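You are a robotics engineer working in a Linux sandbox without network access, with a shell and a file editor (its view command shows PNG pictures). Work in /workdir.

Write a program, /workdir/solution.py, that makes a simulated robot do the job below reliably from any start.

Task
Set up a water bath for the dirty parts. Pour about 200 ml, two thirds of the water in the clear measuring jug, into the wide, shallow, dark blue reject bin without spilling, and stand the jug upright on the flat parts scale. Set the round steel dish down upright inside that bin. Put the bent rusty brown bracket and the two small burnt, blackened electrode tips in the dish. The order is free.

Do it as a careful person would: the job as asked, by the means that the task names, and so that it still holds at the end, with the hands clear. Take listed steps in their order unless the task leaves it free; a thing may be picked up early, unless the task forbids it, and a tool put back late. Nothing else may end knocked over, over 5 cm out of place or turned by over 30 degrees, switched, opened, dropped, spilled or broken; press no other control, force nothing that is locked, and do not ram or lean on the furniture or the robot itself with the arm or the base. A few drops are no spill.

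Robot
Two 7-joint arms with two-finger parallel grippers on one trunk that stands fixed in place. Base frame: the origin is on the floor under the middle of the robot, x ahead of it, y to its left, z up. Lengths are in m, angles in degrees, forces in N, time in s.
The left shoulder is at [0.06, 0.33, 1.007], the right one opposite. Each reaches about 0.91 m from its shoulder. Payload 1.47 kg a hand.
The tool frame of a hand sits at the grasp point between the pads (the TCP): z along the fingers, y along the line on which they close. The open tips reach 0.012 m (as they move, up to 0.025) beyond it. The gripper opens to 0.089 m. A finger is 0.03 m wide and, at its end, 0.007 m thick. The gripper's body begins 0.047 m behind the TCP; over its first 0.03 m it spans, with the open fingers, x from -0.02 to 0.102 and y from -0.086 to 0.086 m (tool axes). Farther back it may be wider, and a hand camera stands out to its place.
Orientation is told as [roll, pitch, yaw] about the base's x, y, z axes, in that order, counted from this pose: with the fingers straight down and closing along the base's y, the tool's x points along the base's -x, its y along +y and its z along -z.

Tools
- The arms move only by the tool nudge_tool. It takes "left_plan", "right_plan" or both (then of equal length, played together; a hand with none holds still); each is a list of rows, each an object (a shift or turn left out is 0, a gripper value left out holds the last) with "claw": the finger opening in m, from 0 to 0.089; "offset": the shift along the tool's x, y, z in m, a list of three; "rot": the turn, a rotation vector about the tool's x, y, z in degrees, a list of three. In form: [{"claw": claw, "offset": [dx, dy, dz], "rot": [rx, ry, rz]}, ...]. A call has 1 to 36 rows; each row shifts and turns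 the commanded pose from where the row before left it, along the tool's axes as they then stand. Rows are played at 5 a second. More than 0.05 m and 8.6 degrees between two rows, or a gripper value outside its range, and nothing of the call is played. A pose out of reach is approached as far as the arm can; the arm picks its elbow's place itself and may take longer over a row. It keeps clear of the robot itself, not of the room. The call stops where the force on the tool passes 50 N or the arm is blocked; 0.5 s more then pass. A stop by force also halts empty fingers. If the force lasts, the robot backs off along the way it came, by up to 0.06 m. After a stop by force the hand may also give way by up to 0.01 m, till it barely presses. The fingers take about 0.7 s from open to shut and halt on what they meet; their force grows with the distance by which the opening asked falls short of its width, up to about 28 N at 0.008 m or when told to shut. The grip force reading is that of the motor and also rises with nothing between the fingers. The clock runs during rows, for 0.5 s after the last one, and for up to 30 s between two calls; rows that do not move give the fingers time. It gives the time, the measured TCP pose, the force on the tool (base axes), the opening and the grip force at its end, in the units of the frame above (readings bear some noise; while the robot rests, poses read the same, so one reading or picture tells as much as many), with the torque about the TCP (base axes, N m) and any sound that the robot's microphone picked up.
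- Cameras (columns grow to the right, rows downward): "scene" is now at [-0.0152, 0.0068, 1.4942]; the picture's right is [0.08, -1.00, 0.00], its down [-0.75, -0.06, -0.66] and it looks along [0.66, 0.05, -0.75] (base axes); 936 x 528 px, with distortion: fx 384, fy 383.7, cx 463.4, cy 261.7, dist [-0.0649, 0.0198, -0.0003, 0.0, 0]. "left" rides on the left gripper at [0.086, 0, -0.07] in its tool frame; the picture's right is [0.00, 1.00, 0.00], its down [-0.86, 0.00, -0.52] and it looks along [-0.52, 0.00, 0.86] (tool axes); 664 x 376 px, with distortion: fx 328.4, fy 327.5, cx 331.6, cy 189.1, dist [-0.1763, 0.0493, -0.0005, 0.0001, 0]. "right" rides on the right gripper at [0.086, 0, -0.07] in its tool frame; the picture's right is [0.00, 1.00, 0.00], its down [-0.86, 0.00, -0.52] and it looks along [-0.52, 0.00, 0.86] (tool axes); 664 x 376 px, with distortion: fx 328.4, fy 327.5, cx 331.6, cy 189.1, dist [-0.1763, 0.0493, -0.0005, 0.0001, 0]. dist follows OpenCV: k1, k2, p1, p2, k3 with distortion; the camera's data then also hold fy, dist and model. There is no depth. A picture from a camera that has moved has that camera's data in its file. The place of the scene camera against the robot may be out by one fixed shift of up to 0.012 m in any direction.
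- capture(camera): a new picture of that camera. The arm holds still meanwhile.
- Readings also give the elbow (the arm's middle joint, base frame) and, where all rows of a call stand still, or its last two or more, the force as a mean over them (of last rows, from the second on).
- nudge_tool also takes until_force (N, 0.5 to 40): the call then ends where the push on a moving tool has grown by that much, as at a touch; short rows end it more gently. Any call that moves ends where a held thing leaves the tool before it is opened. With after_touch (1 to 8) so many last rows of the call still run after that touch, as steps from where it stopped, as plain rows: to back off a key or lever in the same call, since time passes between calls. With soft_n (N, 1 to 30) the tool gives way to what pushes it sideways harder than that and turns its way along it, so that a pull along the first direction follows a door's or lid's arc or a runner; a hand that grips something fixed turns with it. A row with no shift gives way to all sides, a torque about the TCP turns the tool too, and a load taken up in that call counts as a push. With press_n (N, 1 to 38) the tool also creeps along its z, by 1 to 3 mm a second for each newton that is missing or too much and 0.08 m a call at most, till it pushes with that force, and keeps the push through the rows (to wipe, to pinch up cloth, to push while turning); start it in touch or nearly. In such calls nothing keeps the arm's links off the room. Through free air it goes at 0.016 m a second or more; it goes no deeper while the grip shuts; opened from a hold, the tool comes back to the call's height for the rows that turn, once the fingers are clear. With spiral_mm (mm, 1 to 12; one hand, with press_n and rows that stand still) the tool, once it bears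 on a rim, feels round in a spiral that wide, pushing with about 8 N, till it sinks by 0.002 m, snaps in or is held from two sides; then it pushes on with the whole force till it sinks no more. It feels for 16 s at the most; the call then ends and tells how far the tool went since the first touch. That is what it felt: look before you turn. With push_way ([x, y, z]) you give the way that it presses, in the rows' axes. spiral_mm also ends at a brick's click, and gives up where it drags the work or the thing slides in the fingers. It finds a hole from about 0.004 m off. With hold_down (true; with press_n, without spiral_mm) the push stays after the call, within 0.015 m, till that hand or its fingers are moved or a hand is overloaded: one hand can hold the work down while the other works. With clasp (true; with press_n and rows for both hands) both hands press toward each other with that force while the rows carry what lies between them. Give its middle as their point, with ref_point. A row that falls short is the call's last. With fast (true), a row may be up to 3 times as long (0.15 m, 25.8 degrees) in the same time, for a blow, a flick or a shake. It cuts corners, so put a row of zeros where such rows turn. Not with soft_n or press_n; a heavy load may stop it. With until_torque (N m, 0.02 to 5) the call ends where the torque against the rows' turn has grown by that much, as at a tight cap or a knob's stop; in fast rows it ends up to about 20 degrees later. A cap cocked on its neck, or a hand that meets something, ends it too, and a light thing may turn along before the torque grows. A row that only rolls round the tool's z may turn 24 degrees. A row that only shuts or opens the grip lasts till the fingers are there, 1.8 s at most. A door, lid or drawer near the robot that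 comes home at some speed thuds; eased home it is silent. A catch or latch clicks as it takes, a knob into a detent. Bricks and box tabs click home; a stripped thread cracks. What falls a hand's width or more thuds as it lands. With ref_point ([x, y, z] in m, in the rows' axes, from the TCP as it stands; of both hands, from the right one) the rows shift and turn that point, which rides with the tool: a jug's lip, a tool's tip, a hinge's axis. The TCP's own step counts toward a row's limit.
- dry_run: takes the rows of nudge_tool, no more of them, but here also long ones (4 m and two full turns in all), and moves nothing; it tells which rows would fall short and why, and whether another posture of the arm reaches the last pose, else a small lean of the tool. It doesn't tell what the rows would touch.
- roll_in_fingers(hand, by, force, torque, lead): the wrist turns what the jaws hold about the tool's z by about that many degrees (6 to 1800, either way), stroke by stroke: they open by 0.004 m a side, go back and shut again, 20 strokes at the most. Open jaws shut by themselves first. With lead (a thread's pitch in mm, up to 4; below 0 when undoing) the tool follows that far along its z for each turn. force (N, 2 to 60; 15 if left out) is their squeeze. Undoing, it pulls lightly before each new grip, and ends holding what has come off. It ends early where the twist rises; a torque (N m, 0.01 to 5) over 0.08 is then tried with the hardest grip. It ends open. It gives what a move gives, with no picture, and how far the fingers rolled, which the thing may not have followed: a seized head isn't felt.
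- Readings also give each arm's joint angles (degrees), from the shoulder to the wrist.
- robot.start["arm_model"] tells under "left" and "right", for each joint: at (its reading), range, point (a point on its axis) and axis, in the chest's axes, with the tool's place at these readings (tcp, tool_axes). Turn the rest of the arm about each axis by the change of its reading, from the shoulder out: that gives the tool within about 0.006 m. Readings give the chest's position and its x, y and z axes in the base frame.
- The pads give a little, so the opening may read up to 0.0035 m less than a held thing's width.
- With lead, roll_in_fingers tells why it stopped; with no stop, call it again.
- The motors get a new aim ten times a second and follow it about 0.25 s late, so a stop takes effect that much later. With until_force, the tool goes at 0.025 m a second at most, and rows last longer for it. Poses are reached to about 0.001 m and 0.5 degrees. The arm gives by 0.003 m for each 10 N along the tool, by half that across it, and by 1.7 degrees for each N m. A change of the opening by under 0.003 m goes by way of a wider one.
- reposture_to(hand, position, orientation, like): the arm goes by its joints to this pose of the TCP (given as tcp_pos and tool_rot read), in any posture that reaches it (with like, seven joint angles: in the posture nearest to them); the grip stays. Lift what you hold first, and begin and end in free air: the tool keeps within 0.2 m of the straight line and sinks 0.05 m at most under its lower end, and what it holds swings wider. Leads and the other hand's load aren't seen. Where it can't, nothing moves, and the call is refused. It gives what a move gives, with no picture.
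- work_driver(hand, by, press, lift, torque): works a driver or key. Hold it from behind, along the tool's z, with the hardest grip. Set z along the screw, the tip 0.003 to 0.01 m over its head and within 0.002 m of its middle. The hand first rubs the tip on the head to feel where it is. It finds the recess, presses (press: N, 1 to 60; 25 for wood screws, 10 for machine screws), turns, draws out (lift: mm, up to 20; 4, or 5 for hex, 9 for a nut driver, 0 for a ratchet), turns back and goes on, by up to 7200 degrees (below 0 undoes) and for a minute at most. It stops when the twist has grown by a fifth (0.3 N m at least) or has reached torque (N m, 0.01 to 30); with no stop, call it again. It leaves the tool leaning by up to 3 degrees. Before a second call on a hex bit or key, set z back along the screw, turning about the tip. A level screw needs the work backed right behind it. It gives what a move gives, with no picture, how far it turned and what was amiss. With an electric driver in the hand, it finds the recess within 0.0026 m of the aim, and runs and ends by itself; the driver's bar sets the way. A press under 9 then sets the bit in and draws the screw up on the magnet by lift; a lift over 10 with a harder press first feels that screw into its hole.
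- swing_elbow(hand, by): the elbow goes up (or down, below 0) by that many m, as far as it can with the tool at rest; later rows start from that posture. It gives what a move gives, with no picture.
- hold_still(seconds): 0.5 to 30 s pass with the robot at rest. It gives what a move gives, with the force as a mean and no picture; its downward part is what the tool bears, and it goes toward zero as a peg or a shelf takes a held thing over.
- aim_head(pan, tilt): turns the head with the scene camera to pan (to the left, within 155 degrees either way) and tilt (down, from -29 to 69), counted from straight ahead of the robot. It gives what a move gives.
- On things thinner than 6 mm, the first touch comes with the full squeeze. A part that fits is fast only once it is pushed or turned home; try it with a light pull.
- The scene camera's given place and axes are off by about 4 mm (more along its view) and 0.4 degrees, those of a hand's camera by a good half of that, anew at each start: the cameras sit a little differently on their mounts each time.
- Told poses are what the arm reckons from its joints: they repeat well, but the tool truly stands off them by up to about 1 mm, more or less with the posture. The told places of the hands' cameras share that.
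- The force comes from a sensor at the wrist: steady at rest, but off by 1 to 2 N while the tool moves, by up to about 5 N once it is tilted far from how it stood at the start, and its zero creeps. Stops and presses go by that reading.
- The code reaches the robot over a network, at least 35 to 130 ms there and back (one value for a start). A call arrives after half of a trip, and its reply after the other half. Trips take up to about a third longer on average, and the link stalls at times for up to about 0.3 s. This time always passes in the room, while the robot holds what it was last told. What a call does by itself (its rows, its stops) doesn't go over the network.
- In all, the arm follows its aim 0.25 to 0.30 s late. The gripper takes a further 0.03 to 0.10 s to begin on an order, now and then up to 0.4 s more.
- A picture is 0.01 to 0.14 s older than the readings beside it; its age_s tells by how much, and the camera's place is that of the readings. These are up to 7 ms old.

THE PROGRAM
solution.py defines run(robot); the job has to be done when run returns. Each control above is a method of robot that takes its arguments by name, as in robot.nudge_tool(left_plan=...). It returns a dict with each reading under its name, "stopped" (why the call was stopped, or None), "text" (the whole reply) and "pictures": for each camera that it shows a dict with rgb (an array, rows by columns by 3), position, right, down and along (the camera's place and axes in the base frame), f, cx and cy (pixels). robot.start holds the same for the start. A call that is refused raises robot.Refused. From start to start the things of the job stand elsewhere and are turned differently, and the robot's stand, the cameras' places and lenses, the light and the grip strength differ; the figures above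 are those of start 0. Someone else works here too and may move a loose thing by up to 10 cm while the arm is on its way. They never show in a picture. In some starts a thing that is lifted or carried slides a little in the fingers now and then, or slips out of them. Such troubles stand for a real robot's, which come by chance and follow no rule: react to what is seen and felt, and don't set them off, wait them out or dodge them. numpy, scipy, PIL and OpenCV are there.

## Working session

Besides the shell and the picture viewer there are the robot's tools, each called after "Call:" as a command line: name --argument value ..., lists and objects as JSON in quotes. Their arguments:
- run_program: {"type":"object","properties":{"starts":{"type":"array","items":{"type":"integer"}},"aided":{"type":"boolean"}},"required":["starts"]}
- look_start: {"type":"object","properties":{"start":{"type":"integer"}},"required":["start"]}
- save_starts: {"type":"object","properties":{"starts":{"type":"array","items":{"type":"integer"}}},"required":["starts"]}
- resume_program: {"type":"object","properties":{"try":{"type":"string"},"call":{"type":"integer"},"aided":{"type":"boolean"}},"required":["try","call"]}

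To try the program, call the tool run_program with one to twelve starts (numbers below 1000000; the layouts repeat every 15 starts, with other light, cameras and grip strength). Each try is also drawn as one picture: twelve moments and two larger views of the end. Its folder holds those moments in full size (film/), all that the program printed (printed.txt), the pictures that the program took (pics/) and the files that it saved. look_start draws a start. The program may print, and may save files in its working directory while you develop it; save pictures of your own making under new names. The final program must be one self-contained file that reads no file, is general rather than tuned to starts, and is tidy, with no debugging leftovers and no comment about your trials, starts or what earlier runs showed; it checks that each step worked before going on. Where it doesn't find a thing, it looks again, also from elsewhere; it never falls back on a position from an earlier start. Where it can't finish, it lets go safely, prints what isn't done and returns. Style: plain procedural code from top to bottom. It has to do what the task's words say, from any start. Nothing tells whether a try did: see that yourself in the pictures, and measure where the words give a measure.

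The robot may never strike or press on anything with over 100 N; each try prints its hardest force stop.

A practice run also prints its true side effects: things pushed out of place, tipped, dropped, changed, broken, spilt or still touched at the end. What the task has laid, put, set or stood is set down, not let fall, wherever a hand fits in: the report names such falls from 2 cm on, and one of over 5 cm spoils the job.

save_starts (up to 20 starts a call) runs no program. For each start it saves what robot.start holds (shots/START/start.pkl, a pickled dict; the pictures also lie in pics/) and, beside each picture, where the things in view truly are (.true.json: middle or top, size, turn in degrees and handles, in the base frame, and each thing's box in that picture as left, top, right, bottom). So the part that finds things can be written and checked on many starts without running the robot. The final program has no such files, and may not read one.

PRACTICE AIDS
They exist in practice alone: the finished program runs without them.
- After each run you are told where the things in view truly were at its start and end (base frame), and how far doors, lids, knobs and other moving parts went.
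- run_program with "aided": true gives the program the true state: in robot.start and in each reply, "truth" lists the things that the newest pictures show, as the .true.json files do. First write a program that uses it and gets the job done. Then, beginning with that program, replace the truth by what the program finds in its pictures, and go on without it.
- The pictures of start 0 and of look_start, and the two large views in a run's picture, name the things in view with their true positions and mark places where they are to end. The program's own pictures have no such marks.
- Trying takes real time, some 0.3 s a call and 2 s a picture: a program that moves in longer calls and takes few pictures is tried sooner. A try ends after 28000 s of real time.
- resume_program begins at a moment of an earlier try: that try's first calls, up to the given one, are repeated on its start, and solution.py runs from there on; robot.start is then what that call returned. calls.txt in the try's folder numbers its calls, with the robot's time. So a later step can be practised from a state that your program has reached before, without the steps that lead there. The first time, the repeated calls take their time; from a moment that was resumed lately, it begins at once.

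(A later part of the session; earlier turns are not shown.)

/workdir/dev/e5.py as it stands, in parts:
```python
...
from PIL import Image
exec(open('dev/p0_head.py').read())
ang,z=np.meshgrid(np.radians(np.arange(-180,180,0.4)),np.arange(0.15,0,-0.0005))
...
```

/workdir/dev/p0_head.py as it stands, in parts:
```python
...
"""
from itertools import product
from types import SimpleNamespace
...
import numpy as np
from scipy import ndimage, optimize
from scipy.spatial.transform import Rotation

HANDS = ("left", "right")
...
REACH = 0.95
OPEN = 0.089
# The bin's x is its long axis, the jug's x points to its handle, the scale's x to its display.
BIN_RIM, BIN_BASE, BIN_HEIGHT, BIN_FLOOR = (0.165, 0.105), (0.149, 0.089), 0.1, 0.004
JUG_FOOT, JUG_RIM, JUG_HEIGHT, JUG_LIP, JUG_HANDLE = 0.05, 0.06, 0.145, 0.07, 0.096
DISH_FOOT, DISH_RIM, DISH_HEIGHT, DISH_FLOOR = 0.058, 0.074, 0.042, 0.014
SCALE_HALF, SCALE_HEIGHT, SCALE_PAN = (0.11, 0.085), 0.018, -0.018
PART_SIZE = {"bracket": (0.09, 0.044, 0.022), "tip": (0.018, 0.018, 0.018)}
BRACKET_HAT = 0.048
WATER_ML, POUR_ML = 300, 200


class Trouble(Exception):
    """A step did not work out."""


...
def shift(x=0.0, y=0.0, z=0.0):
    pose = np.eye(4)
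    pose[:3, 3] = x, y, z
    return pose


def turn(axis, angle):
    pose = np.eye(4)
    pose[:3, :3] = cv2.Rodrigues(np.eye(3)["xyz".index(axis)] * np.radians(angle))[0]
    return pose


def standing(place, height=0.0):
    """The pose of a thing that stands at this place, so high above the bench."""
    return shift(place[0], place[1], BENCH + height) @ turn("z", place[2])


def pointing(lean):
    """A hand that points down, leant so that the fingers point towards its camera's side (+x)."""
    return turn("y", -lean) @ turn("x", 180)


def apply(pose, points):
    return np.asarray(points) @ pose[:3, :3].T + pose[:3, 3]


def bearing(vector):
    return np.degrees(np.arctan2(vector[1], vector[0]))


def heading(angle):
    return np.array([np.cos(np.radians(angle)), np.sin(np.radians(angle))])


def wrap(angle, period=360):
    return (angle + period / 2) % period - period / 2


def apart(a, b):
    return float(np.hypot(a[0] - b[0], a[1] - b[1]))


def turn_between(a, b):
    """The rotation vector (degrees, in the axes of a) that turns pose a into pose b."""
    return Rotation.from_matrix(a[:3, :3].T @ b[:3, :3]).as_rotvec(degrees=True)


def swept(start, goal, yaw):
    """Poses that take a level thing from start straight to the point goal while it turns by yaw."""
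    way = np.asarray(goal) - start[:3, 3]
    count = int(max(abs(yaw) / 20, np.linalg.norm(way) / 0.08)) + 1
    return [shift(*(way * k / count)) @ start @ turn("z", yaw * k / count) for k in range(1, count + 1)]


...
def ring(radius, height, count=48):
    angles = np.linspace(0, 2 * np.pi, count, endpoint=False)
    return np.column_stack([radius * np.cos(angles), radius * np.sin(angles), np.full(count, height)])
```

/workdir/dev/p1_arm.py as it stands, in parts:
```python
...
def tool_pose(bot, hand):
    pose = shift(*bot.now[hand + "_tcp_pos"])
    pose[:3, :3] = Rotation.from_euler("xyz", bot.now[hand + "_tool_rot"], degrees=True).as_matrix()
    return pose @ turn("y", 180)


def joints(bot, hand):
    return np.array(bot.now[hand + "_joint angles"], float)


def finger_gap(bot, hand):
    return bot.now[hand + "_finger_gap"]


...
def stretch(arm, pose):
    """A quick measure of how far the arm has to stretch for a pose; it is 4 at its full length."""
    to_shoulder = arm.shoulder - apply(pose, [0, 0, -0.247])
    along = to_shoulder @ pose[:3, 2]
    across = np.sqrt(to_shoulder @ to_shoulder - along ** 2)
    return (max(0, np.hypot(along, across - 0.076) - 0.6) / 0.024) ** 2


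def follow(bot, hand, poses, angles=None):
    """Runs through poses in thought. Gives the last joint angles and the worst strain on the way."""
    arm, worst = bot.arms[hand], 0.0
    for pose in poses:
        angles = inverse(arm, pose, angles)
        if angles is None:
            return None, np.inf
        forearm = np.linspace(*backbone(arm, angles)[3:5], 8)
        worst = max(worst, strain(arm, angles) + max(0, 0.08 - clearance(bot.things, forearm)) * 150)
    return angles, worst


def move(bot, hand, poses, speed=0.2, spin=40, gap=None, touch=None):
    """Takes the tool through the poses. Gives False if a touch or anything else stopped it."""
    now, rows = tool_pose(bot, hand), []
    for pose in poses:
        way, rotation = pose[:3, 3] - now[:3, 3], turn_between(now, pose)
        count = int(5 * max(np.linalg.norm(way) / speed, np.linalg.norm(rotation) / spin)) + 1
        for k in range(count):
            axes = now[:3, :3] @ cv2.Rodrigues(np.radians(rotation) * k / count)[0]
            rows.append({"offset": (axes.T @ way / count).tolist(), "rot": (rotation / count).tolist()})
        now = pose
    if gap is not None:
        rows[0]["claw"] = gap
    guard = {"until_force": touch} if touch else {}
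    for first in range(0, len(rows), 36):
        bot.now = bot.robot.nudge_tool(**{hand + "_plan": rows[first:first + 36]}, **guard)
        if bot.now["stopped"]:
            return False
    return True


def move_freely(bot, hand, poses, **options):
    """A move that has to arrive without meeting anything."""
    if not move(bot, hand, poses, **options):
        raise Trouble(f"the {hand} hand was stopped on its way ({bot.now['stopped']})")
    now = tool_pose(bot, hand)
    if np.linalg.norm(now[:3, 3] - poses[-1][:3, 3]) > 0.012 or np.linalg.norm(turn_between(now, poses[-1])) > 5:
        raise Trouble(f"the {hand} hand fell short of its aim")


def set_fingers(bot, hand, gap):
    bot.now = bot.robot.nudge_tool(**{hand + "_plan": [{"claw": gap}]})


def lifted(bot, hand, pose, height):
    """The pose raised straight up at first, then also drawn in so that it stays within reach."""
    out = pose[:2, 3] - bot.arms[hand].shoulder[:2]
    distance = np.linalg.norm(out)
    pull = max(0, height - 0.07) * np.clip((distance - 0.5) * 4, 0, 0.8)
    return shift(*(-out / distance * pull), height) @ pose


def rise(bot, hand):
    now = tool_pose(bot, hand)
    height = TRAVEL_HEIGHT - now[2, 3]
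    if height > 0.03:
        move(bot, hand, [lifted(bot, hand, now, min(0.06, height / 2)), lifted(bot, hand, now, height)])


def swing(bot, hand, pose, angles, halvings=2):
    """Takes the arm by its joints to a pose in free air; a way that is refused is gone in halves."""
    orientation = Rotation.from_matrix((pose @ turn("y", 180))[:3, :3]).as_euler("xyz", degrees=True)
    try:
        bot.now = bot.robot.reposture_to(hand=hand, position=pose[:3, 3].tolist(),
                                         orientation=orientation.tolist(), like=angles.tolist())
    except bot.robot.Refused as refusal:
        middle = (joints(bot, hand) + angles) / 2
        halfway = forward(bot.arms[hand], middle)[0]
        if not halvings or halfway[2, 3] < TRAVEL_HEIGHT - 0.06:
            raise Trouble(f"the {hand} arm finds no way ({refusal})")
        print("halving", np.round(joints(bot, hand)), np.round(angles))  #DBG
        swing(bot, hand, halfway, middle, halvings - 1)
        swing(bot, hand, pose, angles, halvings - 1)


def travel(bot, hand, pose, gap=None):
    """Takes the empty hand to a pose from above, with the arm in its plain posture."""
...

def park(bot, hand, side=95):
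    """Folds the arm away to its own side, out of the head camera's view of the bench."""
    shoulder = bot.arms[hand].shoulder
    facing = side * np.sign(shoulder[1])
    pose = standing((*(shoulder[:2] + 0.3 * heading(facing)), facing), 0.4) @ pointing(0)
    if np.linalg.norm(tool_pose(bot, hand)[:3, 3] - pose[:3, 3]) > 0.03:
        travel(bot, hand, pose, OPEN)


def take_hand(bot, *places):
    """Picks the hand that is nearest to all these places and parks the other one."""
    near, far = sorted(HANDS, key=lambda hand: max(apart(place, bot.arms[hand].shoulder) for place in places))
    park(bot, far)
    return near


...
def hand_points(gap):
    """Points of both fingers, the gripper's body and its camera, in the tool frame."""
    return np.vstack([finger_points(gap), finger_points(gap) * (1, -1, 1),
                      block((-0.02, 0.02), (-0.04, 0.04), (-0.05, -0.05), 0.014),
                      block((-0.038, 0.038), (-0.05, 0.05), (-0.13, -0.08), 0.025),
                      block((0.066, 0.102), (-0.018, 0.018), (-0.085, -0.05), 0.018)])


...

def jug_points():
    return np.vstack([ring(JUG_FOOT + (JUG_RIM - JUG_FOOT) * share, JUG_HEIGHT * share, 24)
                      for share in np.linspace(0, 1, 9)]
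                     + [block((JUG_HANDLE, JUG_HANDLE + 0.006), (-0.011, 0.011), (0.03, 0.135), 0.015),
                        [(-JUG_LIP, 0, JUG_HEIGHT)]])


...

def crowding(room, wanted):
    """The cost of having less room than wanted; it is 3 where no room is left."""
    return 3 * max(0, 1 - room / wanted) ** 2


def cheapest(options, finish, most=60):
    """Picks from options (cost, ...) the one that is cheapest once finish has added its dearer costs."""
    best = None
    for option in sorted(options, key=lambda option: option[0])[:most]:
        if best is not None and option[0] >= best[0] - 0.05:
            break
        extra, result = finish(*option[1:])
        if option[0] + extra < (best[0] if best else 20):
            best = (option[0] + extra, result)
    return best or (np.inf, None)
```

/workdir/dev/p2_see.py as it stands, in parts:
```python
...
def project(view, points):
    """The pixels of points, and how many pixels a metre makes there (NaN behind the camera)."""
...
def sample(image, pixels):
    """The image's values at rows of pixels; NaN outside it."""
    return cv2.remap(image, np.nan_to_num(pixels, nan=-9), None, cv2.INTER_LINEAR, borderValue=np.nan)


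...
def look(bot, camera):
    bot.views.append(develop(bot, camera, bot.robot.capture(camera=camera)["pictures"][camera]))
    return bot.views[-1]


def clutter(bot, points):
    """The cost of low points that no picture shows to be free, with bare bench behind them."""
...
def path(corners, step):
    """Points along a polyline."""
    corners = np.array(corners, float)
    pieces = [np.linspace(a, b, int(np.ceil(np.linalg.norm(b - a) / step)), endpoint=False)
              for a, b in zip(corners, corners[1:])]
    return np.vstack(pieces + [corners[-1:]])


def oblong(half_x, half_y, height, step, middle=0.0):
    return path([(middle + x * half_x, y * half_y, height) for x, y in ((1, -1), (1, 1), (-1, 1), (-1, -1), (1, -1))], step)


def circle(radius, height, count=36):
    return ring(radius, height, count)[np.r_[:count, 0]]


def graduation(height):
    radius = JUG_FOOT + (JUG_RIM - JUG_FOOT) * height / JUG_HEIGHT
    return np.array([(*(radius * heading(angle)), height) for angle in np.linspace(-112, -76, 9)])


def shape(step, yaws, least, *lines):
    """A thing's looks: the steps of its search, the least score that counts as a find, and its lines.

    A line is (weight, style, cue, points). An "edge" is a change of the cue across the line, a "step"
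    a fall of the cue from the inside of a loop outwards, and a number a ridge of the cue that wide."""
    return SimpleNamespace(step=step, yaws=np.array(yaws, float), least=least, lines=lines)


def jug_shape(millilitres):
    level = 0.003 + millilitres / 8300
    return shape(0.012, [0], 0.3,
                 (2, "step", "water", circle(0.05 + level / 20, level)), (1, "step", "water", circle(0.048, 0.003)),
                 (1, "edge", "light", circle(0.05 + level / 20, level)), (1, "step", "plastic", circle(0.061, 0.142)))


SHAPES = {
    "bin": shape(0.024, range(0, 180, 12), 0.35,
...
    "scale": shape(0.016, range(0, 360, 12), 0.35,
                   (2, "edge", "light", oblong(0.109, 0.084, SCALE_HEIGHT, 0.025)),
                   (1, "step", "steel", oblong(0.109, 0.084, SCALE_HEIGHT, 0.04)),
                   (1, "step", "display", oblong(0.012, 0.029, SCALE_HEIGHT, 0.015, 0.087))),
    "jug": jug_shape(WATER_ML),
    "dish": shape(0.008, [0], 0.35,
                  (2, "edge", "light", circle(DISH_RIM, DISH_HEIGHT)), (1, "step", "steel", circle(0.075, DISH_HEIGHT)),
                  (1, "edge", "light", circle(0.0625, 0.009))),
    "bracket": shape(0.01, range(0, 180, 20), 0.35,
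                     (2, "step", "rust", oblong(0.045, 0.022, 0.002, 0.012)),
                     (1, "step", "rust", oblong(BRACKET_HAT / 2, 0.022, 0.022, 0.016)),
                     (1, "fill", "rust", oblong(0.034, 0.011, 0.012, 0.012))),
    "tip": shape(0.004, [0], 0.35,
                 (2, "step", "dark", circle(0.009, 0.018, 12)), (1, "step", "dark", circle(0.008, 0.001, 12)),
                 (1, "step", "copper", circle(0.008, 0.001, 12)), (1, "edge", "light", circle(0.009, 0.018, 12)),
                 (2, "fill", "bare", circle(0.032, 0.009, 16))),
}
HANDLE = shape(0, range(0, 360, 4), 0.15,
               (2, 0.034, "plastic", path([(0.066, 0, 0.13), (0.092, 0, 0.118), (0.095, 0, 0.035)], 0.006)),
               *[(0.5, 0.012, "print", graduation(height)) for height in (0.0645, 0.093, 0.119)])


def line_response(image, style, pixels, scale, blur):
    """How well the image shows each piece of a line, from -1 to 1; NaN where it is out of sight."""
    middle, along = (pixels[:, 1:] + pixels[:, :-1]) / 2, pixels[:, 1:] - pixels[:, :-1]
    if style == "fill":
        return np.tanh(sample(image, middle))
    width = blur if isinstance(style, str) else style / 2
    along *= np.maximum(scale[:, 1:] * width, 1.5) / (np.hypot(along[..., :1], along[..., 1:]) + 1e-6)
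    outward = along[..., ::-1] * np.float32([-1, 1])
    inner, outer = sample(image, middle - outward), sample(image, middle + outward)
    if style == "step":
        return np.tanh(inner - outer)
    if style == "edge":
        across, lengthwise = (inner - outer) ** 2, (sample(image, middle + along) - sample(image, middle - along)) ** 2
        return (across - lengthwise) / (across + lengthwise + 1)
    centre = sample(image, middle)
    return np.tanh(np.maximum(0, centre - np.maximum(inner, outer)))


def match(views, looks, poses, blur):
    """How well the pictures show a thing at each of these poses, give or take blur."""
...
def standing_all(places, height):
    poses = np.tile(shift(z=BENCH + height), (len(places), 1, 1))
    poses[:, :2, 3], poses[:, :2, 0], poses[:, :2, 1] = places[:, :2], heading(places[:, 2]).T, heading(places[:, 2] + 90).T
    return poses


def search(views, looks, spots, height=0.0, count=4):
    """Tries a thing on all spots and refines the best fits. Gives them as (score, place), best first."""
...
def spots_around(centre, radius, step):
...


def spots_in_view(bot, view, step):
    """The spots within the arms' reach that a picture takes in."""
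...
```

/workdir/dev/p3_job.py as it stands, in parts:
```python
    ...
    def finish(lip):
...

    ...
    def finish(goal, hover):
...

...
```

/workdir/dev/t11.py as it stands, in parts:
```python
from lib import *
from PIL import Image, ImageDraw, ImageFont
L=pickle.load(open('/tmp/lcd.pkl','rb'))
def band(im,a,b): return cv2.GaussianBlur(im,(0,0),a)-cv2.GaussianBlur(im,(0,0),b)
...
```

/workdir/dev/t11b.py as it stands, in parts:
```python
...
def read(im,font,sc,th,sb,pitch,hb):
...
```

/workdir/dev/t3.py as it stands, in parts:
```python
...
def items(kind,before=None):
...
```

```bash
cd /workdir/dev; cp p1_arm.py p1_old.py; cp p3_job.py p3_old.py; cp p0_head.py p0_old.py
python3 - <<'EOF'
s=open('p0_head.py').read()
s=s.replace("from itertools import product","from itertools import chain, product")
s=s.replace("from scipy import ndimage, optimize\n","from PIL import Image, ImageDraw, ImageFont\n")
s=s.replace("BIN_RIM, BIN_BASE, BIN_HEIGHT, BIN_FLOOR = (0.165, 0.105), (0.149, 0.089), 0.1, 0.004","BIN_BASE, BIN_HEIGHT, BIN_FLOOR = (0.149, 0.089), 0.1, 0.004")
s=s.replace("WATER_ML, POUR_ML = 300, 200\n",'''JUG_GRAMS, FULL_ML, LEFT_ML, SPARE_ML = 160, 300, 100, 22

# The jug keeps all its water at the first tilt and a third of it at the last one.
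READY_TILT, BRIM_TILT, POUR_TILT = 40, 55, 73.5
JUG_CARRY = BIN_HEIGHT + 0.022
JUG_OPENING, DISH_OPENING = 0.036, 0.03

KINDS = {"bin": "bin", "scale": "scale", "jug": "jug", "dish": "dish",
         "bracket": "bracket", "first tip": "tip", "second tip": "tip"}
PARTS = ("bracket", "first tip", "second tip")
''')
s=s.replace('''def pointing(lean):''','''def place_of(pose):
    return np.array([pose[0, 3], pose[1, 3], bearing(pose[:3, 0])])


def pointing(lean):''')
s=s.replace('''def swept(start''','''def unlike(a, b):
    """How far two poses are apart, with 10 degrees counted as 0.01 m."""
    return np.linalg.norm(a[:3, 3] - b[:3, 3]) + np.linalg.norm(turn_between(a, b)) / 1000


def swept(start''')
open('p0_head.py','w').write(s)

s=open('p1_arm.py').read()
s=s.replace("0.08 - clearance(bot.things, forearm)","0.08 - clearance(obstacles(bot), forearm)")
a=s.index("def move(bot"); b=s.index("def lifted(")
s=s[:a]+'''def move(bot, hand, poses, speed=0.2, spin=40, gap=None, touch=None):
    """Takes the tool through the poses. Gives False if a touch or anything else stopped it."""
    now, rows = tool_pose(bot, hand), []
    for pose in poses:
        way, rotation = pose[:3, 3] - now[:3, 3], turn_between(now, pose)
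        count = int(5 * max(np.linalg.norm(way) / speed, np.linalg.norm(rotation) / spin)) + 1
        for k in range(count):
            axes = now[:3, :3] @ cv2.Rodrigues(np.radians(rotation) * k / count)[0]
            rows.append({"offset": (axes.T @ way / count).tolist(), "rot": (rotation / count).tolist()})
        now = pose
    if gap is not None:
        rows[0]["claw"] = gap
    guard = {"until_force": touch} if touch else {}
    for first in range(0, len(rows), 36):
        bot.now = bot.robot.nudge_tool(**{hand + "_plan": rows[first:first + 36]}, **guard)
        if bot.now["stopped"]:
            poses = poses[:np.argmin([unlike(pose, tool_pose(bot, hand)) for pose in poses])]
            break
    if bot.load:
        bot.load.trail += poses
    return not bot.now["stopped"]


def move_freely(bot, hand, poses, **options):
    """A move that has to arrive without meeting anything."""
    if not move(bot, hand, poses, **options):
        raise Trouble(f"the {hand} hand was {bot.now['stopped']}")
    if unlike(tool_pose(bot, hand), poses[-1]) > 0.015:
        raise Trouble(f"the {hand} hand fell short of its aim")


def set_fingers(bot, hand, gap):
    bot.now = bot.robot.nudge_tool(**{hand + "_plan": [{"claw": gap}]})


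'''+s[b:]
s=s.replace("    if height > 0.03:\n","    if height > 0.01:\n")
s=s.replace('''        print("halving", np.round(joints(bot, hand)), np.round(angles))  #DBG\n''','')
s=s.replace('''def park(bot, hand, side=95):''','''def park(bot, hand):''').replace("facing = side * np.sign(shoulder[1])","facing = 95 * np.sign(shoulder[1])")
a=s.index("def jug_points"); b=s.index("def crowding(")
s=s[:a]+'''def obstacles(bot, *but):
    """The known things, without the named ones and without what the hand carries."""
    carried = [bot.load.name] if bot.load else []
    return [thing for name, thing in bot.things.items() if name not in (*but, *carried) and thing.on not in carried]


def clearance(things, points):
    """The least distance from a set of points (or from each set) to the things; below zero inside one."""
    least = np.ones(points.shape[:-2])
    for thing in things:
        x, y, z = np.moveaxis(apply(np.linalg.inv(standing(thing.place, thing.height)), points), -1, 0)
        if thing.kind == "bin":
            beyond = np.maximum(np.abs(x) - BIN_BASE[0], np.abs(y) - BIN_BASE[1])
            distance = np.maximum(np.abs(beyond - 0.013) - 0.013, z - BIN_HEIGHT)
        elif thing.kind == "dish":
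            wall = DISH_FOOT + (DISH_RIM - DISH_FOOT) * np.minimum(z / DISH_HEIGHT, 1)
            distance = np.maximum(np.abs(np.hypot(x, y) - wall) - 0.001, z - DISH_HEIGHT)
        elif thing.kind == "jug":
            handle = np.maximum(np.abs(x - 0.075) - 0.028, np.abs(y) - 0.012)
            distance = np.maximum(np.minimum(np.hypot(x, y) - JUG_RIM, handle), z - JUG_HEIGHT)
        elif thing.kind == "scale":
            distance = np.max([np.abs(x) - SCALE_HALF[0], np.abs(y) - SCALE_HALF[1], z - SCALE_HEIGHT], 0)
        elif thing.kind == "tip":
            distance = np.maximum(np.hypot(x, y) - PART_SIZE["tip"][0] / 2, z - PART_SIZE["tip"][2])
        else:
            length, width, height = PART_SIZE["bracket"]
            top = np.where(np.abs(x) < BRACKET_HAT / 2 + 0.003, height, 0.007)
            distance = np.max([np.abs(x) - length / 2, np.abs(y) - width / 2, z - top], 0)
        least = np.minimum(least, distance.min(-1))
    return least


'''+s[b:]
s=s.replace("return 3 * max(0, 1 - room / wanted) ** 2","return 3 * np.maximum(0, 1 - room / wanted) ** 2")
s=s.replace('''def cheapest(options, finish, most=60):
    """Picks from options (cost, ...) the one that is cheapest once finish has added its dearer costs."""
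    best = None
    for option in sorted(options, key=lambda option: option[0])[:most]:
        if best is not None and option[0] >= best[0] - 0.05:
            break
        extra, result = finish(*option[1:])
        if option[0] + extra < (best[0] if best else 20):
            best = (option[0] + extra, result)
    return best or (np.inf, None)
''','''def cheapest(options, finish, most=80):
    """Picks from options (cost, ...) the one that is cheapest once finish has added its dearer costs."""
    least, best = 20, None
    for cost, *option in sorted(options, key=lambda option: option[0])[:most]:
        if cost >= least - 0.05:
            break
        extra, result = finish(*option)
        if cost + extra < least:
            least, best = cost + extra, result
    return (np.inf, None) if best is None else (least, best)


def chosen(plan, aim):
    if plan[1] is None:
        raise Trouble(f"there is no way to {aim}")
    return plan[1]
''')
open('p1_arm.py','w').write(s)

s=open('p2_see.py').read()
a=s.index("def shape("); b=s.index("def line_response")
s=s[:a]+'''def shape(step, yaws, least, *lines):
    """A thing's looks: the steps of its search, the least scores that count (from afar, close up) and its lines.

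    A line is (weight, style, cue, points). The style tells what the cue does there: an "edge" changes
    across the line, a "step" falls from the inside of a loop outwards, a "fill" is high on the line,
    and a number stands for a ridge of that width."""
    return SimpleNamespace(step=step, yaws=np.array(yaws, float), least=least, lines=lines)


def jug_shape(millilitres):
    level = 0.003 + millilitres / 8300
    return shape(0.012, [0], (0.3, 0.33),
                 (2, "step", "water", circle(0.05 + level / 20, level)), (1, "step", "water", circle(0.048, 0.003)),
                 (1, "edge", "light", circle(0.05 + level / 20, level)), (1, "step", "plastic", circle(0.061, 0.142)))


SHAPES = {
    "bin": shape(0.024, range(0, 180, 12), (0.42, 0.45),
                 (2, "step", "blue", oblong(0.176, 0.116, 0.094, 0.02)),
                 (1, "edge", "light", oblong(0.162, 0.102, BIN_HEIGHT, 0.025)),
                 (1, "edge", "light", oblong(*BIN_BASE, BIN_FLOOR, 0.025))),
    "scale": shape(0.016, range(0, 360, 12), (0.5, 0.38),
                   (2, "edge", "light", oblong(0.109, 0.084, SCALE_HEIGHT, 0.025)),
                   (1, "step", "steel", oblong(0.109, 0.084, SCALE_HEIGHT, 0.04)),
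                   (1, "step", "display", oblong(0.012, 0.029, SCALE_HEIGHT, 0.015, 0.087))),
    "dish": shape(0.008, [0], (0.48, 0.44),
                  (2, "edge", "light", circle(DISH_RIM, DISH_HEIGHT)), (1, "step", "steel", circle(0.075, DISH_HEIGHT)),
                  (1, "edge", "light", circle(0.0625, 0.009))),
    "bracket": shape(0.01, range(0, 180, 20), (0.15, 0.38),
                     (2, "step", "rust", oblong(0.045, 0.022, 0.002, 0.012)),
                     (1, "step", "rust", oblong(BRACKET_HAT / 2, 0.022, 0.022, 0.016)),
                     (1, "fill", "rust", oblong(0.034, 0.011, 0.012, 0.012))),
    "tip": shape(0.004, [0], (0.42, 0.34),
                 (2, "step", "dark", circle(0.009, 0.018, 12)), (1, "edge", "light", circle(0.009, 0.018, 12)),
                 (1, "step", "dark", circle(0.008, 0.001, 12)), (1, "step", "copper", circle(0.008, 0.001, 12)),
                 (2, "fill", "bare", circle(0.032, 0.009, 16))),
}
LAID_TIP = shape(0.003, [0], (0.45, 0.45),
                 (1, "step", "dark", circle(0.009, 0.018, 16)), (2, "edge", "light", circle(0.009, 0.018, 16)))
HANDLE = shape(0, range(0, 360, 4), (0.2, 0.2),
               (2, 0.034, "plastic", path([(0.066, 0, 0.13), (0.092, 0, 0.118), (0.095, 0, 0.035)], 0.006)),
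               *[(0.5, 0.012, "print", graduation(height)) for height in (0.0645, 0.093, 0.119)])


'''+s[b:]
s+='''

def shows_copper(view, place, height):
    pixels = project(view, apply(standing(place, height), np.vstack([ring(0.008, 0.003, 12), ring(0.003, 0.009, 3)]))[None])[0]
    red, blue = sample(view.red, pixels), sample(view.blue, pixels)
    return np.any((red > 0.1) & (blue > -1.2 * red))


def read_display(view, scale):
    """The three digits that the scale shows, as a number; None if they cannot be made out."""
    def sharpened(image, blur):
        return cv2.GaussianBlur(image, (0, 0), blur) - cv2.GaussianBlur(image, (0, 0), 4)

    x, y = np.mgrid[0.073:0.101:0.0005, -0.032:0.032:0.0005]
    pixels = project(view, apply(standing(scale.place), np.dstack([x, y, np.full_like(x, SCALE_HEIGHT)])))[0]
    display, fits = sharpened(np.nan_to_num(sample(np.float32(view.light + view.red), pixels)), 0.5), []
    for digit in "0123456789":
        glyph = Image.new("L", (66, 74), 255)
        ImageDraw.Draw(glyph).text((33, 37), digit, 0, ImageFont.load_default(38), anchor="mm", stroke_width=1)
        fits.append(cv2.matchTemplate(display, sharpened(np.float32(glyph), 2)[21:54, 22:44], cv2.TM_CCOEFF_NORMED))
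    cells = np.array([np.array(fits)[:, :, left:left + 30].reshape(10, -1) for left in (0, 23, 46)])
    best = cells[:, :, cells.max(1).sum(0).argmax()]
    return int(best.argmax(1) @ (100, 10, 1)) if best[:2].max(1).min() > 0.62 else None
'''
open('p2_see.py','w').write(s)
EOF
cat > p3_find.py <<'EOF'


# ---------------------------------------------------------------- keeping track of things

def support(bot, kind, place):
    """What a thing of this kind stands in or on at this place, and how high above the bench that is."""
    dish, tub, scale = (bot.things.get(name) for name in ("dish", "bin", "scale"))
    if dish and kind in PART_SIZE and apart(place, dish.place) < DISH_FOOT + 0.006:
        return "dish", dish.height + DISH_FLOOR
    for thing, half, height in (tub, BIN_BASE, BIN_FLOOR), (scale, SCALE_HALF, SCALE_HEIGHT):
        if thing and kind not in ("bin", "scale"):
            if np.all(np.abs((np.linalg.inv(standing(thing.place)) @ standing(place))[:2, 3]) < half):
                return thing.kind, height
    return "bench", 0.0


def note(bot, name, place):
    """Notes where a thing stands; what is in it or on it goes along."""
    thing = bot.things.setdefault(name, SimpleNamespace(kind=KINDS[name], place=place))
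    change = standing(place) @ np.linalg.inv(standing(thing.place))
    thing.place = np.array(place)
    thing.on, thing.height = support(bot, thing.kind, place)
    for other, rider in bot.things.items():
        if rider.on == name:
            note(bot, other, place_of(change @ standing(rider.place)))


def looks_of(bot, kind, on="bench"):
    if kind == "jug":
        return jug_shape(bot.water)
    return LAID_TIP if kind == "tip" and on == "dish" else SHAPES[kind]


def is_twin(bot, name, place, radius):
    """Whether the other thing of the same kind is known to be about there."""
    return any(other != name and thing.kind == KINDS[name] and apart(place, thing.place) < radius
               for other, thing in bot.things.items())


def refind(bot, name, views, radius=0.13, lenience=0.0):
    """Fits a known thing to the pictures within radius of its place. Gives whether it was seen."""
    thing = bot.things[name]
    for _ in range(2):
        looks, height = looks_of(bot, thing.kind, thing.on), thing.height
        fits = search(views, looks, spots_around(thing.place, radius, looks.step), height, 6)
        places = [place for score, place in fits if score > looks.least[1] - lenience
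                  and apart(place, thing.place) < radius + 0.005 and not is_twin(bot, name, place, 0.012)]
        if looks is SHAPES["tip"] and radius > 0.04:
            places = [place for place in places if shows_copper(views[-1], place, height)
                      and support(bot, "tip", place)[0] != "dish"]
        if not places:
            return False
        period = 360 if thing.kind == "scale" else 180
        turned = wrap(places[0][2] - thing.place[2], period) if len(looks.yaws) > 1 else 0
        note(bot, name, np.r_[places[0][:2], thing.place[2] + turned])
        if thing.height == height:
            break
    return True


def sightings(bot, name, views):
    """The places where the pictures seem to show the thing, picture by picture, as (score, place)."""
    kind, looks = KINDS[name], looks_of(bot, KINDS[name])
    for view in views:
        if kind not in view.found:
            spots = spots_in_view(bot, view, looks.step)
            view.found[kind] = [(score, place) for score, place in (search([view], looks, spots, 0, 10) if len(spots) else [])
                                if score > looks.least[0] and (kind != "tip" or shows_copper(view, place, 0))]
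        yield from (fit for fit in view.found[kind] if not is_twin(bot, name, fit[1], 0.03))


def view_from(bot, hand, place, height, distance, slant, side=0):
    """Takes a picture of a point from this far, slanting from the upright and to one side if it can."""
    arm, body = bot.arms[hand], hand_points(OPEN)
    outward = bearing(np.asarray(place[:2]) - arm.shoulder[:2])
    options = []
    for tilt, share in product(range(slant - 20, slant + 31, 5), (1, 0.5, 0) if side else (1,)):
        camera = standing((*place[:2], outward + side * share), height) @ pointing(tilt) @ shift(z=-distance)
        pose = camera @ turn("y", 31) @ shift(-0.086, 0, 0.07)
        options.append((abs(tilt - slant) / 20 + (1 - share) * abs(side) / 30 + stretch(arm, pose)
                        + crowding(clearance(obstacles(bot), apply(pose, body)), 0.04), pose))
    plan = cheapest(options, lambda pose: (follow(bot, hand, [pose])[1] + clutter(bot, apply(pose, body)), pose))
    travel(bot, hand, chosen(plan, "get a close view"), OPEN)
    return look(bot, hand)


def look_around(bot):
    """Pictures of the whole bench from the head, with the arms out of the way."""
    for hand in HANDS:
        park(bot, hand)
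    for pan in (-25, 15, 50):
        bot.now = bot.robot.aim_head(pan=pan, tilt=42)
        yield look(bot, "scene")


def look_closer(bot):
    """Pictures of the bench from the hands, which also show what the arms and the bin hide from the head."""
    for hand, angle in (("left", 70), ("left", 35), ("left", 0), ("right", 0), ("right", -35), ("right", -70)):
        spot = bot.arms[hand].shoulder[:2] + 0.6 * heading(angle)
        yield view_from(bot, take_hand(bot, spot), spot, 0, 0.45, 25)


def survey(bot):
    views = list(look_around(bot))
    for name in KINDS:
        fits = list(sightings(bot, name, views))
        if fits:
            note(bot, name, max(fits, key=lambda fit: fit[0])[1])


def locate(bot, name, *partners):
    """Gets a close look at a thing, searching for it if need be.

    It looks with the hand that is best placed for the thing and its partners, and gives that hand."""
    height, distance, slant = CLOSE_VIEW[KINDS[name]]
    known, tried = [(1, bot.things[name].place)] if name in bot.things else [], []
    for _, place in chain(known, sightings(bot, name, chain(bot.views[::-1], look_around(bot), look_closer(bot)))):
        if any(apart(place, other) < 0.03 for other in tried):
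            continue
        tried.append(place)
        note(bot, name, place)
        for _ in range(3):
            place = bot.things[name].place
            hand = take_hand(bot, place, *(bot.things[other].place for other in partners if other in bot.things))
            if apart(place, bot.arms[hand].shoulder) > REACH + 0.1:
                break
            if not refind(bot, name, [view_from(bot, hand, place, height, distance, slant)]):
                break
            if apart(place, bot.things[name].place) < 0.035:
                return hand
        del bot.things[name]
    raise Missing(f"the {name} is nowhere to be seen")


def find_handle(bot, hand):
    """Finds which way the jug faces, from its handle and its graduation, seen from several sides."""
    jug, views = bot.things["jug"], bot.views[-1:]
    for side in (45, -45, 80, -80):
        views.append(view_from(bot, hand, jug.place, *CLOSE_VIEW["jug"], side))
        before = jug.place
        if not refind(bot, "jug", views[-1:]) or apart(before, jug.place) > 0.015:
            raise Trouble("the jug is no longer where it was")
        refind(bot, "jug", views, 0.015)
        places = np.column_stack([np.tile(jug.place[:2], (len(HANDLE.yaws), 1)), HANDLE.yaws])
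        scores = match(views, HANDLE, standing_all(places, jug.height), 0.003)
        rivals = scores[np.abs(wrap(HANDLE.yaws - HANDLE.yaws[scores.argmax()])) > 25]
        if len(views) > 2 and scores.max() > max(HANDLE.least[1], 1.4 * rivals.max()):
            return note(bot, "jug", places[scores.argmax()])
    raise Trouble("the jug's handle cannot be made out")


def bin_has_moved(bot, hand):
    """Looks at the bin with the head, and past what the hand holds, and notes any new place."""
    before = bot.things["bin"].place
    bot.now = bot.robot.aim_head(pan=bearing(before), tilt=42)
    seen = refind(bot, "bin", [look(bot, "scene")], lenience=0.15)
    if apart(before, bot.things["bin"].place) < 0.03 and abs(before[2] - bot.things["bin"].place[2]) < 5:
        note(bot, "bin", before)
    if bot.load.name == "dish" or not seen:
        seen |= refind(bot, "bin", [look(bot, hand)], 0.03 if seen else 0.13, lenience=0.17)
    if not seen:
        raise Trouble("the bin is out of sight")
    return unlike(standing(before), standing(bot.things["bin"].place)) > 0.015


# ---------------------------------------------------------------- taking and setting down

def shunned(bot, pose):
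    """The cost of a grip that is like one that has failed."""
    return 2 * sum(unlike(pose, miss) < 0.03 for miss in bot.misses)


def grasp(bot, hand, name, grip, opening, gaps, slide=0.0):
    """Takes a thing with the tool at grip (in the thing's frame), after a last look from just above it.

    The last stretch, slide, goes along the fingers; gaps are the bounds of the opening with a good hold."""
    thing = bot.things[name]
    planned = thing.place
    travel(bot, hand, lifted(bot, hand, standing(planned, thing.height) @ grip, 0.065), opening)
    for _ in range(3):
        before = thing.place
        if not refind(bot, name, [look(bot, hand)], 0.03, 0.05) or unlike(standing(planned), standing(thing.place)) > 0.025:
            raise Trouble(f"the {name} is no longer where it was")
        if apart(before, thing.place) < 0.004:
            break
        bot.now = bot.robot.hold_still(seconds=1)
    pose = standing(thing.place, thing.height) @ grip
    entry = pose @ shift(z=-slide)
    move_freely(bot, hand, [shift(z=0.06 - slide) @ entry])
    move(bot, hand, [entry, pose], speed=0.025, touch=4)
    if unlike(tool_pose(bot, hand), pose) < 0.007:
        set_fingers(bot, hand, 0.0)
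        if gaps[0] < finger_gap(bot, hand) < gaps[1]:
            grip = np.linalg.inv(standing(thing.place, thing.height)) @ tool_pose(bot, hand)
            bot.load = SimpleNamespace(name=name, hand=hand, grip=grip, opening=opening, slide=slide, trail=[pose])
            return
        set_fingers(bot, hand, opening)
    bot.misses.append(pose)
    move(bot, hand, [shift(z=0.06 - slide) @ entry], speed=0.06)
    raise Trouble(f"the fingers got no hold of the {name}")


def held_pose(bot):
    return tool_pose(bot, bot.load.hand) @ np.linalg.inv(bot.load.grip)


def check_hold(bot):
    if finger_gap(bot, bot.load.hand) < 0.001:
        raise Trouble(f"the {bot.load.name} has slipped out of the fingers")


def release(bot):
    """Opens the fingers a little, notes where the thing now stands and draws the hand away."""
    load, hand = bot.load, bot.load.hand
    note(bot, load.name, place_of(held_pose(bot)))
    bot.load = None
    set_fingers(bot, hand, min(OPEN, finger_gap(bot, hand) + RELEASE[KINDS[load.name]]))
    back = tool_pose(bot, hand) @ shift(z=-load.slide)
    move(bot, hand, [back, shift(z=0.065) @ back], speed=0.06)


def set_down(bot, goal):
    """Lowers what is held until it touches down, which has to be about at the tool's pose goal, and lets go."""
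    hand = bot.load.hand
    check_hold(bot)
    move_freely(bot, hand, [shift(z=tool_pose(bot, hand)[2, 3] - goal[2, 3]) @ goal], speed=0.1)
    mark = len(bot.load.trail)
    for _ in range(2):
        move(bot, hand, [shift(z=-0.008) @ goal], speed=0.025, touch=3)
        check_hold(bot)
        if tool_pose(bot, hand)[2, 3] - goal[2, 3] < 0.014:
            return release(bot)
    del bot.load.trail[mark:]
    bot.misses.append(goal)
    raise Trouble(f"something is in the way under the {bot.load.name}")


def let_go(bot):
    """After trouble: takes what is still held back the way it came, and sets it down where it stood."""
    if not bot.load:
        return
    hand, (home, *trail) = bot.load.hand, bot.load.trail
    bot.now = bot.robot.hold_still(seconds=1)
    if finger_gap(bot, hand) > 0.001:
        way = [pose for pose in trail[::-1] if pose[2, 3] > home[2, 3] + 0.03]
        if not way or move(bot, hand, way + [shift(z=0.03) @ home], speed=0.1, spin=20):
            move(bot, hand, [shift(z=-0.008) @ home], speed=0.025, touch=3)
        elif finger_gap(bot, hand) > 0.001:
            move(bot, hand, [shift(z=-0.3) @ tool_pose(bot, hand)], speed=0.025, touch=3)
    release(bot)
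EOF
python3 - <<'EOF'
s=open('/workdir/dev/p0_head.py').read()
s=s.replace('''PARTS = ("bracket", "first tip", "second tip")
''','''PARTS = ("bracket", "first tip", "second tip")

# The height of the point looked at, the camera's distance and its slant, for a close view of each kind.
CLOSE_VIEW = {"bin": (0.06, 0.36, 10), "scale": (0.02, 0.33, 10), "jug": (0.07, 0.28, 30),
              "dish": (0.03, 0.28, 10), "bracket": (0.01, 0.28, 25), "tip": (0.01, 0.28, 35)}
# How far the fingers open to let go of each kind.
RELEASE = {"jug": 0.03, "dish": 0.016, "bracket": 0.01, "tip": 0.008}
''')
s=s.replace('''    """A step did not work out."""
''','''    """A step did not work out, but may if it is tried again."""


class Missing(Trouble):
    """A thing was not found, though it was looked for everywhere."""
''')
open('/workdir/dev/p0_head.py','w').write(s)
EOF
```

```text
(no output)
```

```bash
cd /workdir/dev; wc -l *.py; cat p0_head.py
```

```text
    16 a1.py
    11 a2.py
    46 base0.py
     9 cache.py
     9 cache2.py
    22 crops.py
    18 data.py
    16 disp.py
    16 e1.py
    17 e2.py
    38 e3.py
    22 e4.py
    28 e5.py
    28 ex1.py
    14 ex2.py
    56 ex3.py
    48 ex4.py
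    48 ex5.py
    43 ex6.py
    34 kin.py
    31 lib.py
    11 mont.py
    27 offline.py
   132 p0_head.py
   104 p0_old.py
   277 p1_arm.py
   273 p1_old.py
   242 p2_see.py
    62 p2_stub.py
   250 p3_find.py
   391 p3_job.py
   391 p3_old.py
     6 t1.py
    20 t10.py
    19 t11.py
    18 t11b.py
    20 t2.py
    34 t3.py
     8 t3b.py
    24 t4.py
    12 t5.py
    13 t6.py
    21 t7.py
    23 t8.py
    25 t9.py
     9 tagpics.py
    16 vis.py
  2998 total
"""Sets up a water bath for the dirty parts.

One hand takes the jug by its rim, pours two thirds of the water into the bin and stands the jug
on the scale. Then the bracket and the two tips are laid in the dish, and the dish is set into the
bin. Things are found by fitting their shapes to the camera pictures, and are looked at again
before each grasp and before anything is set down.

Poses are 4 x 4 matrices in the base frame, lengths are in metres and angles in degrees. The place
of a thing on the bench is (x, y, yaw).
"""
from itertools import chain, product
from types import SimpleNamespace

import cv2
import numpy as np
from PIL import Image, ImageDraw, ImageFont
from scipy.spatial.transform import Rotation

HANDS = ("left", "right")
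BENCH = 0.9
TRAVEL_HEIGHT = 1.17
REACH = 0.95
OPEN = 0.089

# The bin's x is its long axis, the jug's x points to its handle, the scale's x to its display.
BIN_BASE, BIN_HEIGHT, BIN_FLOOR = (0.149, 0.089), 0.1, 0.004
JUG_FOOT, JUG_RIM, JUG_HEIGHT, JUG_LIP, JUG_HANDLE = 0.05, 0.06, 0.145, 0.07, 0.096
DISH_FOOT, DISH_RIM, DISH_HEIGHT, DISH_FLOOR = 0.058, 0.074, 0.042, 0.014
SCALE_HALF, SCALE_HEIGHT, SCALE_PAN = (0.11, 0.085), 0.018, -0.018
PART_SIZE = {"bracket": (0.09, 0.044, 0.022), "tip": (0.018, 0.018, 0.018)}
BRACKET_HAT = 0.048
JUG_GRAMS, FULL_ML, LEFT_ML, SPARE_ML = 160, 300, 100, 22

# The jug keeps all its water at the first tilt and a third of it at the last one.
READY_TILT, BRIM_TILT, POUR_TILT = 40, 55, 73.5
JUG_CARRY = BIN_HEIGHT + 0.022
JUG_OPENING, DISH_OPENING = 0.036, 0.03

KINDS = {"bin": "bin", "scale": "scale", "jug": "jug", "dish": "dish",
         "bracket": "bracket", "first tip": "tip", "second tip": "tip"}
PARTS = ("bracket", "first tip", "second tip")

# The height of the point looked at, the camera's distance and its slant, for a close view of each kind.
CLOSE_VIEW = {"bin": (0.06, 0.36, 10), "scale": (0.02, 0.33, 10), "jug": (0.07, 0.28, 30),
              "dish": (0.03, 0.28, 10), "bracket": (0.01, 0.28, 25), "tip": (0.01, 0.28, 35)}
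# How far the fingers open to let go of each kind.
RELEASE = {"jug": 0.03, "dish": 0.016, "bracket": 0.01, "tip": 0.008}


class Trouble(Exception):
    """A step did not work out, but may if it is tried again."""


class Missing(Trouble):
    """A thing was not found, though it was looked for everywhere."""


# ---------------------------------------------------------------- poses

def shift(x=0.0, y=0.0, z=0.0):
    pose = np.eye(4)
    pose[:3, 3] = x, y, z
    return pose


def turn(axis, angle):
    pose = np.eye(4)
    pose[:3, :3] = cv2.Rodrigues(np.eye(3)["xyz".index(axis)] * np.radians(angle))[0]
    return pose


def standing(place, height=0.0):
    """The pose of a thing that stands at this place, so high above the bench."""
    return shift(place[0], place[1], BENCH + height) @ turn("z", place[2])


def place_of(pose):
    return np.array([pose[0, 3], pose[1, 3], bearing(pose[:3, 0])])


def pointing(lean):
    """A hand that points down, leant so that the fingers point towards its camera's side (+x)."""
    return turn("y", -lean) @ turn("x", 180)


def apply(pose, points):
    return np.asarray(points) @ pose[:3, :3].T + pose[:3, 3]


def bearing(vector):
    return np.degrees(np.arctan2(vector[1], vector[0]))


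def heading(angle):
    return np.array([np.cos(np.radians(angle)), np.sin(np.radians(angle))])


def wrap(angle, period=360):
    return (angle + period / 2) % period - period / 2


def apart(a, b):
    return float(np.hypot(a[0] - b[0], a[1] - b[1]))


def turn_between(a, b):
    """The rotation vector (degrees, in the axes of a) that turns pose a into pose b."""
    return Rotation.from_matrix(a[:3, :3].T @ b[:3, :3]).as_rotvec(degrees=True)


def unlike(a, b):
    """How far two poses are apart, with 10 degrees counted as 0.01 m."""
    return np.linalg.norm(a[:3, 3] - b[:3, 3]) + np.linalg.norm(turn_between(a, b)) / 1000


def swept(start, goal, yaw):
    """Poses that take a level thing from start straight to the point goal while it turns by yaw."""
    way = np.asarray(goal) - start[:3, 3]
    count = int(max(abs(yaw) / 20, np.linalg.norm(way) / 0.08)) + 1
    return [shift(*(way * k / count)) @ start @ turn("z", yaw * k / count) for k in range(1, count + 1)]


def block(xs, ys, zs, step):
    """Points that fill the box between these bounds."""
    axes = [np.linspace(low, high, int(np.ceil((high - low) / step)) + 1) for low, high in (xs, ys, zs)]
    return np.stack(np.meshgrid(*axes), -1).reshape(-1, 3)


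def ring(radius, height, count=48):
    angles = np.linspace(0, 2 * np.pi, count, endpoint=False)
    return np.column_stack([radius * np.cos(angles), radius * np.sin(angles), np.full(count, height)])
```

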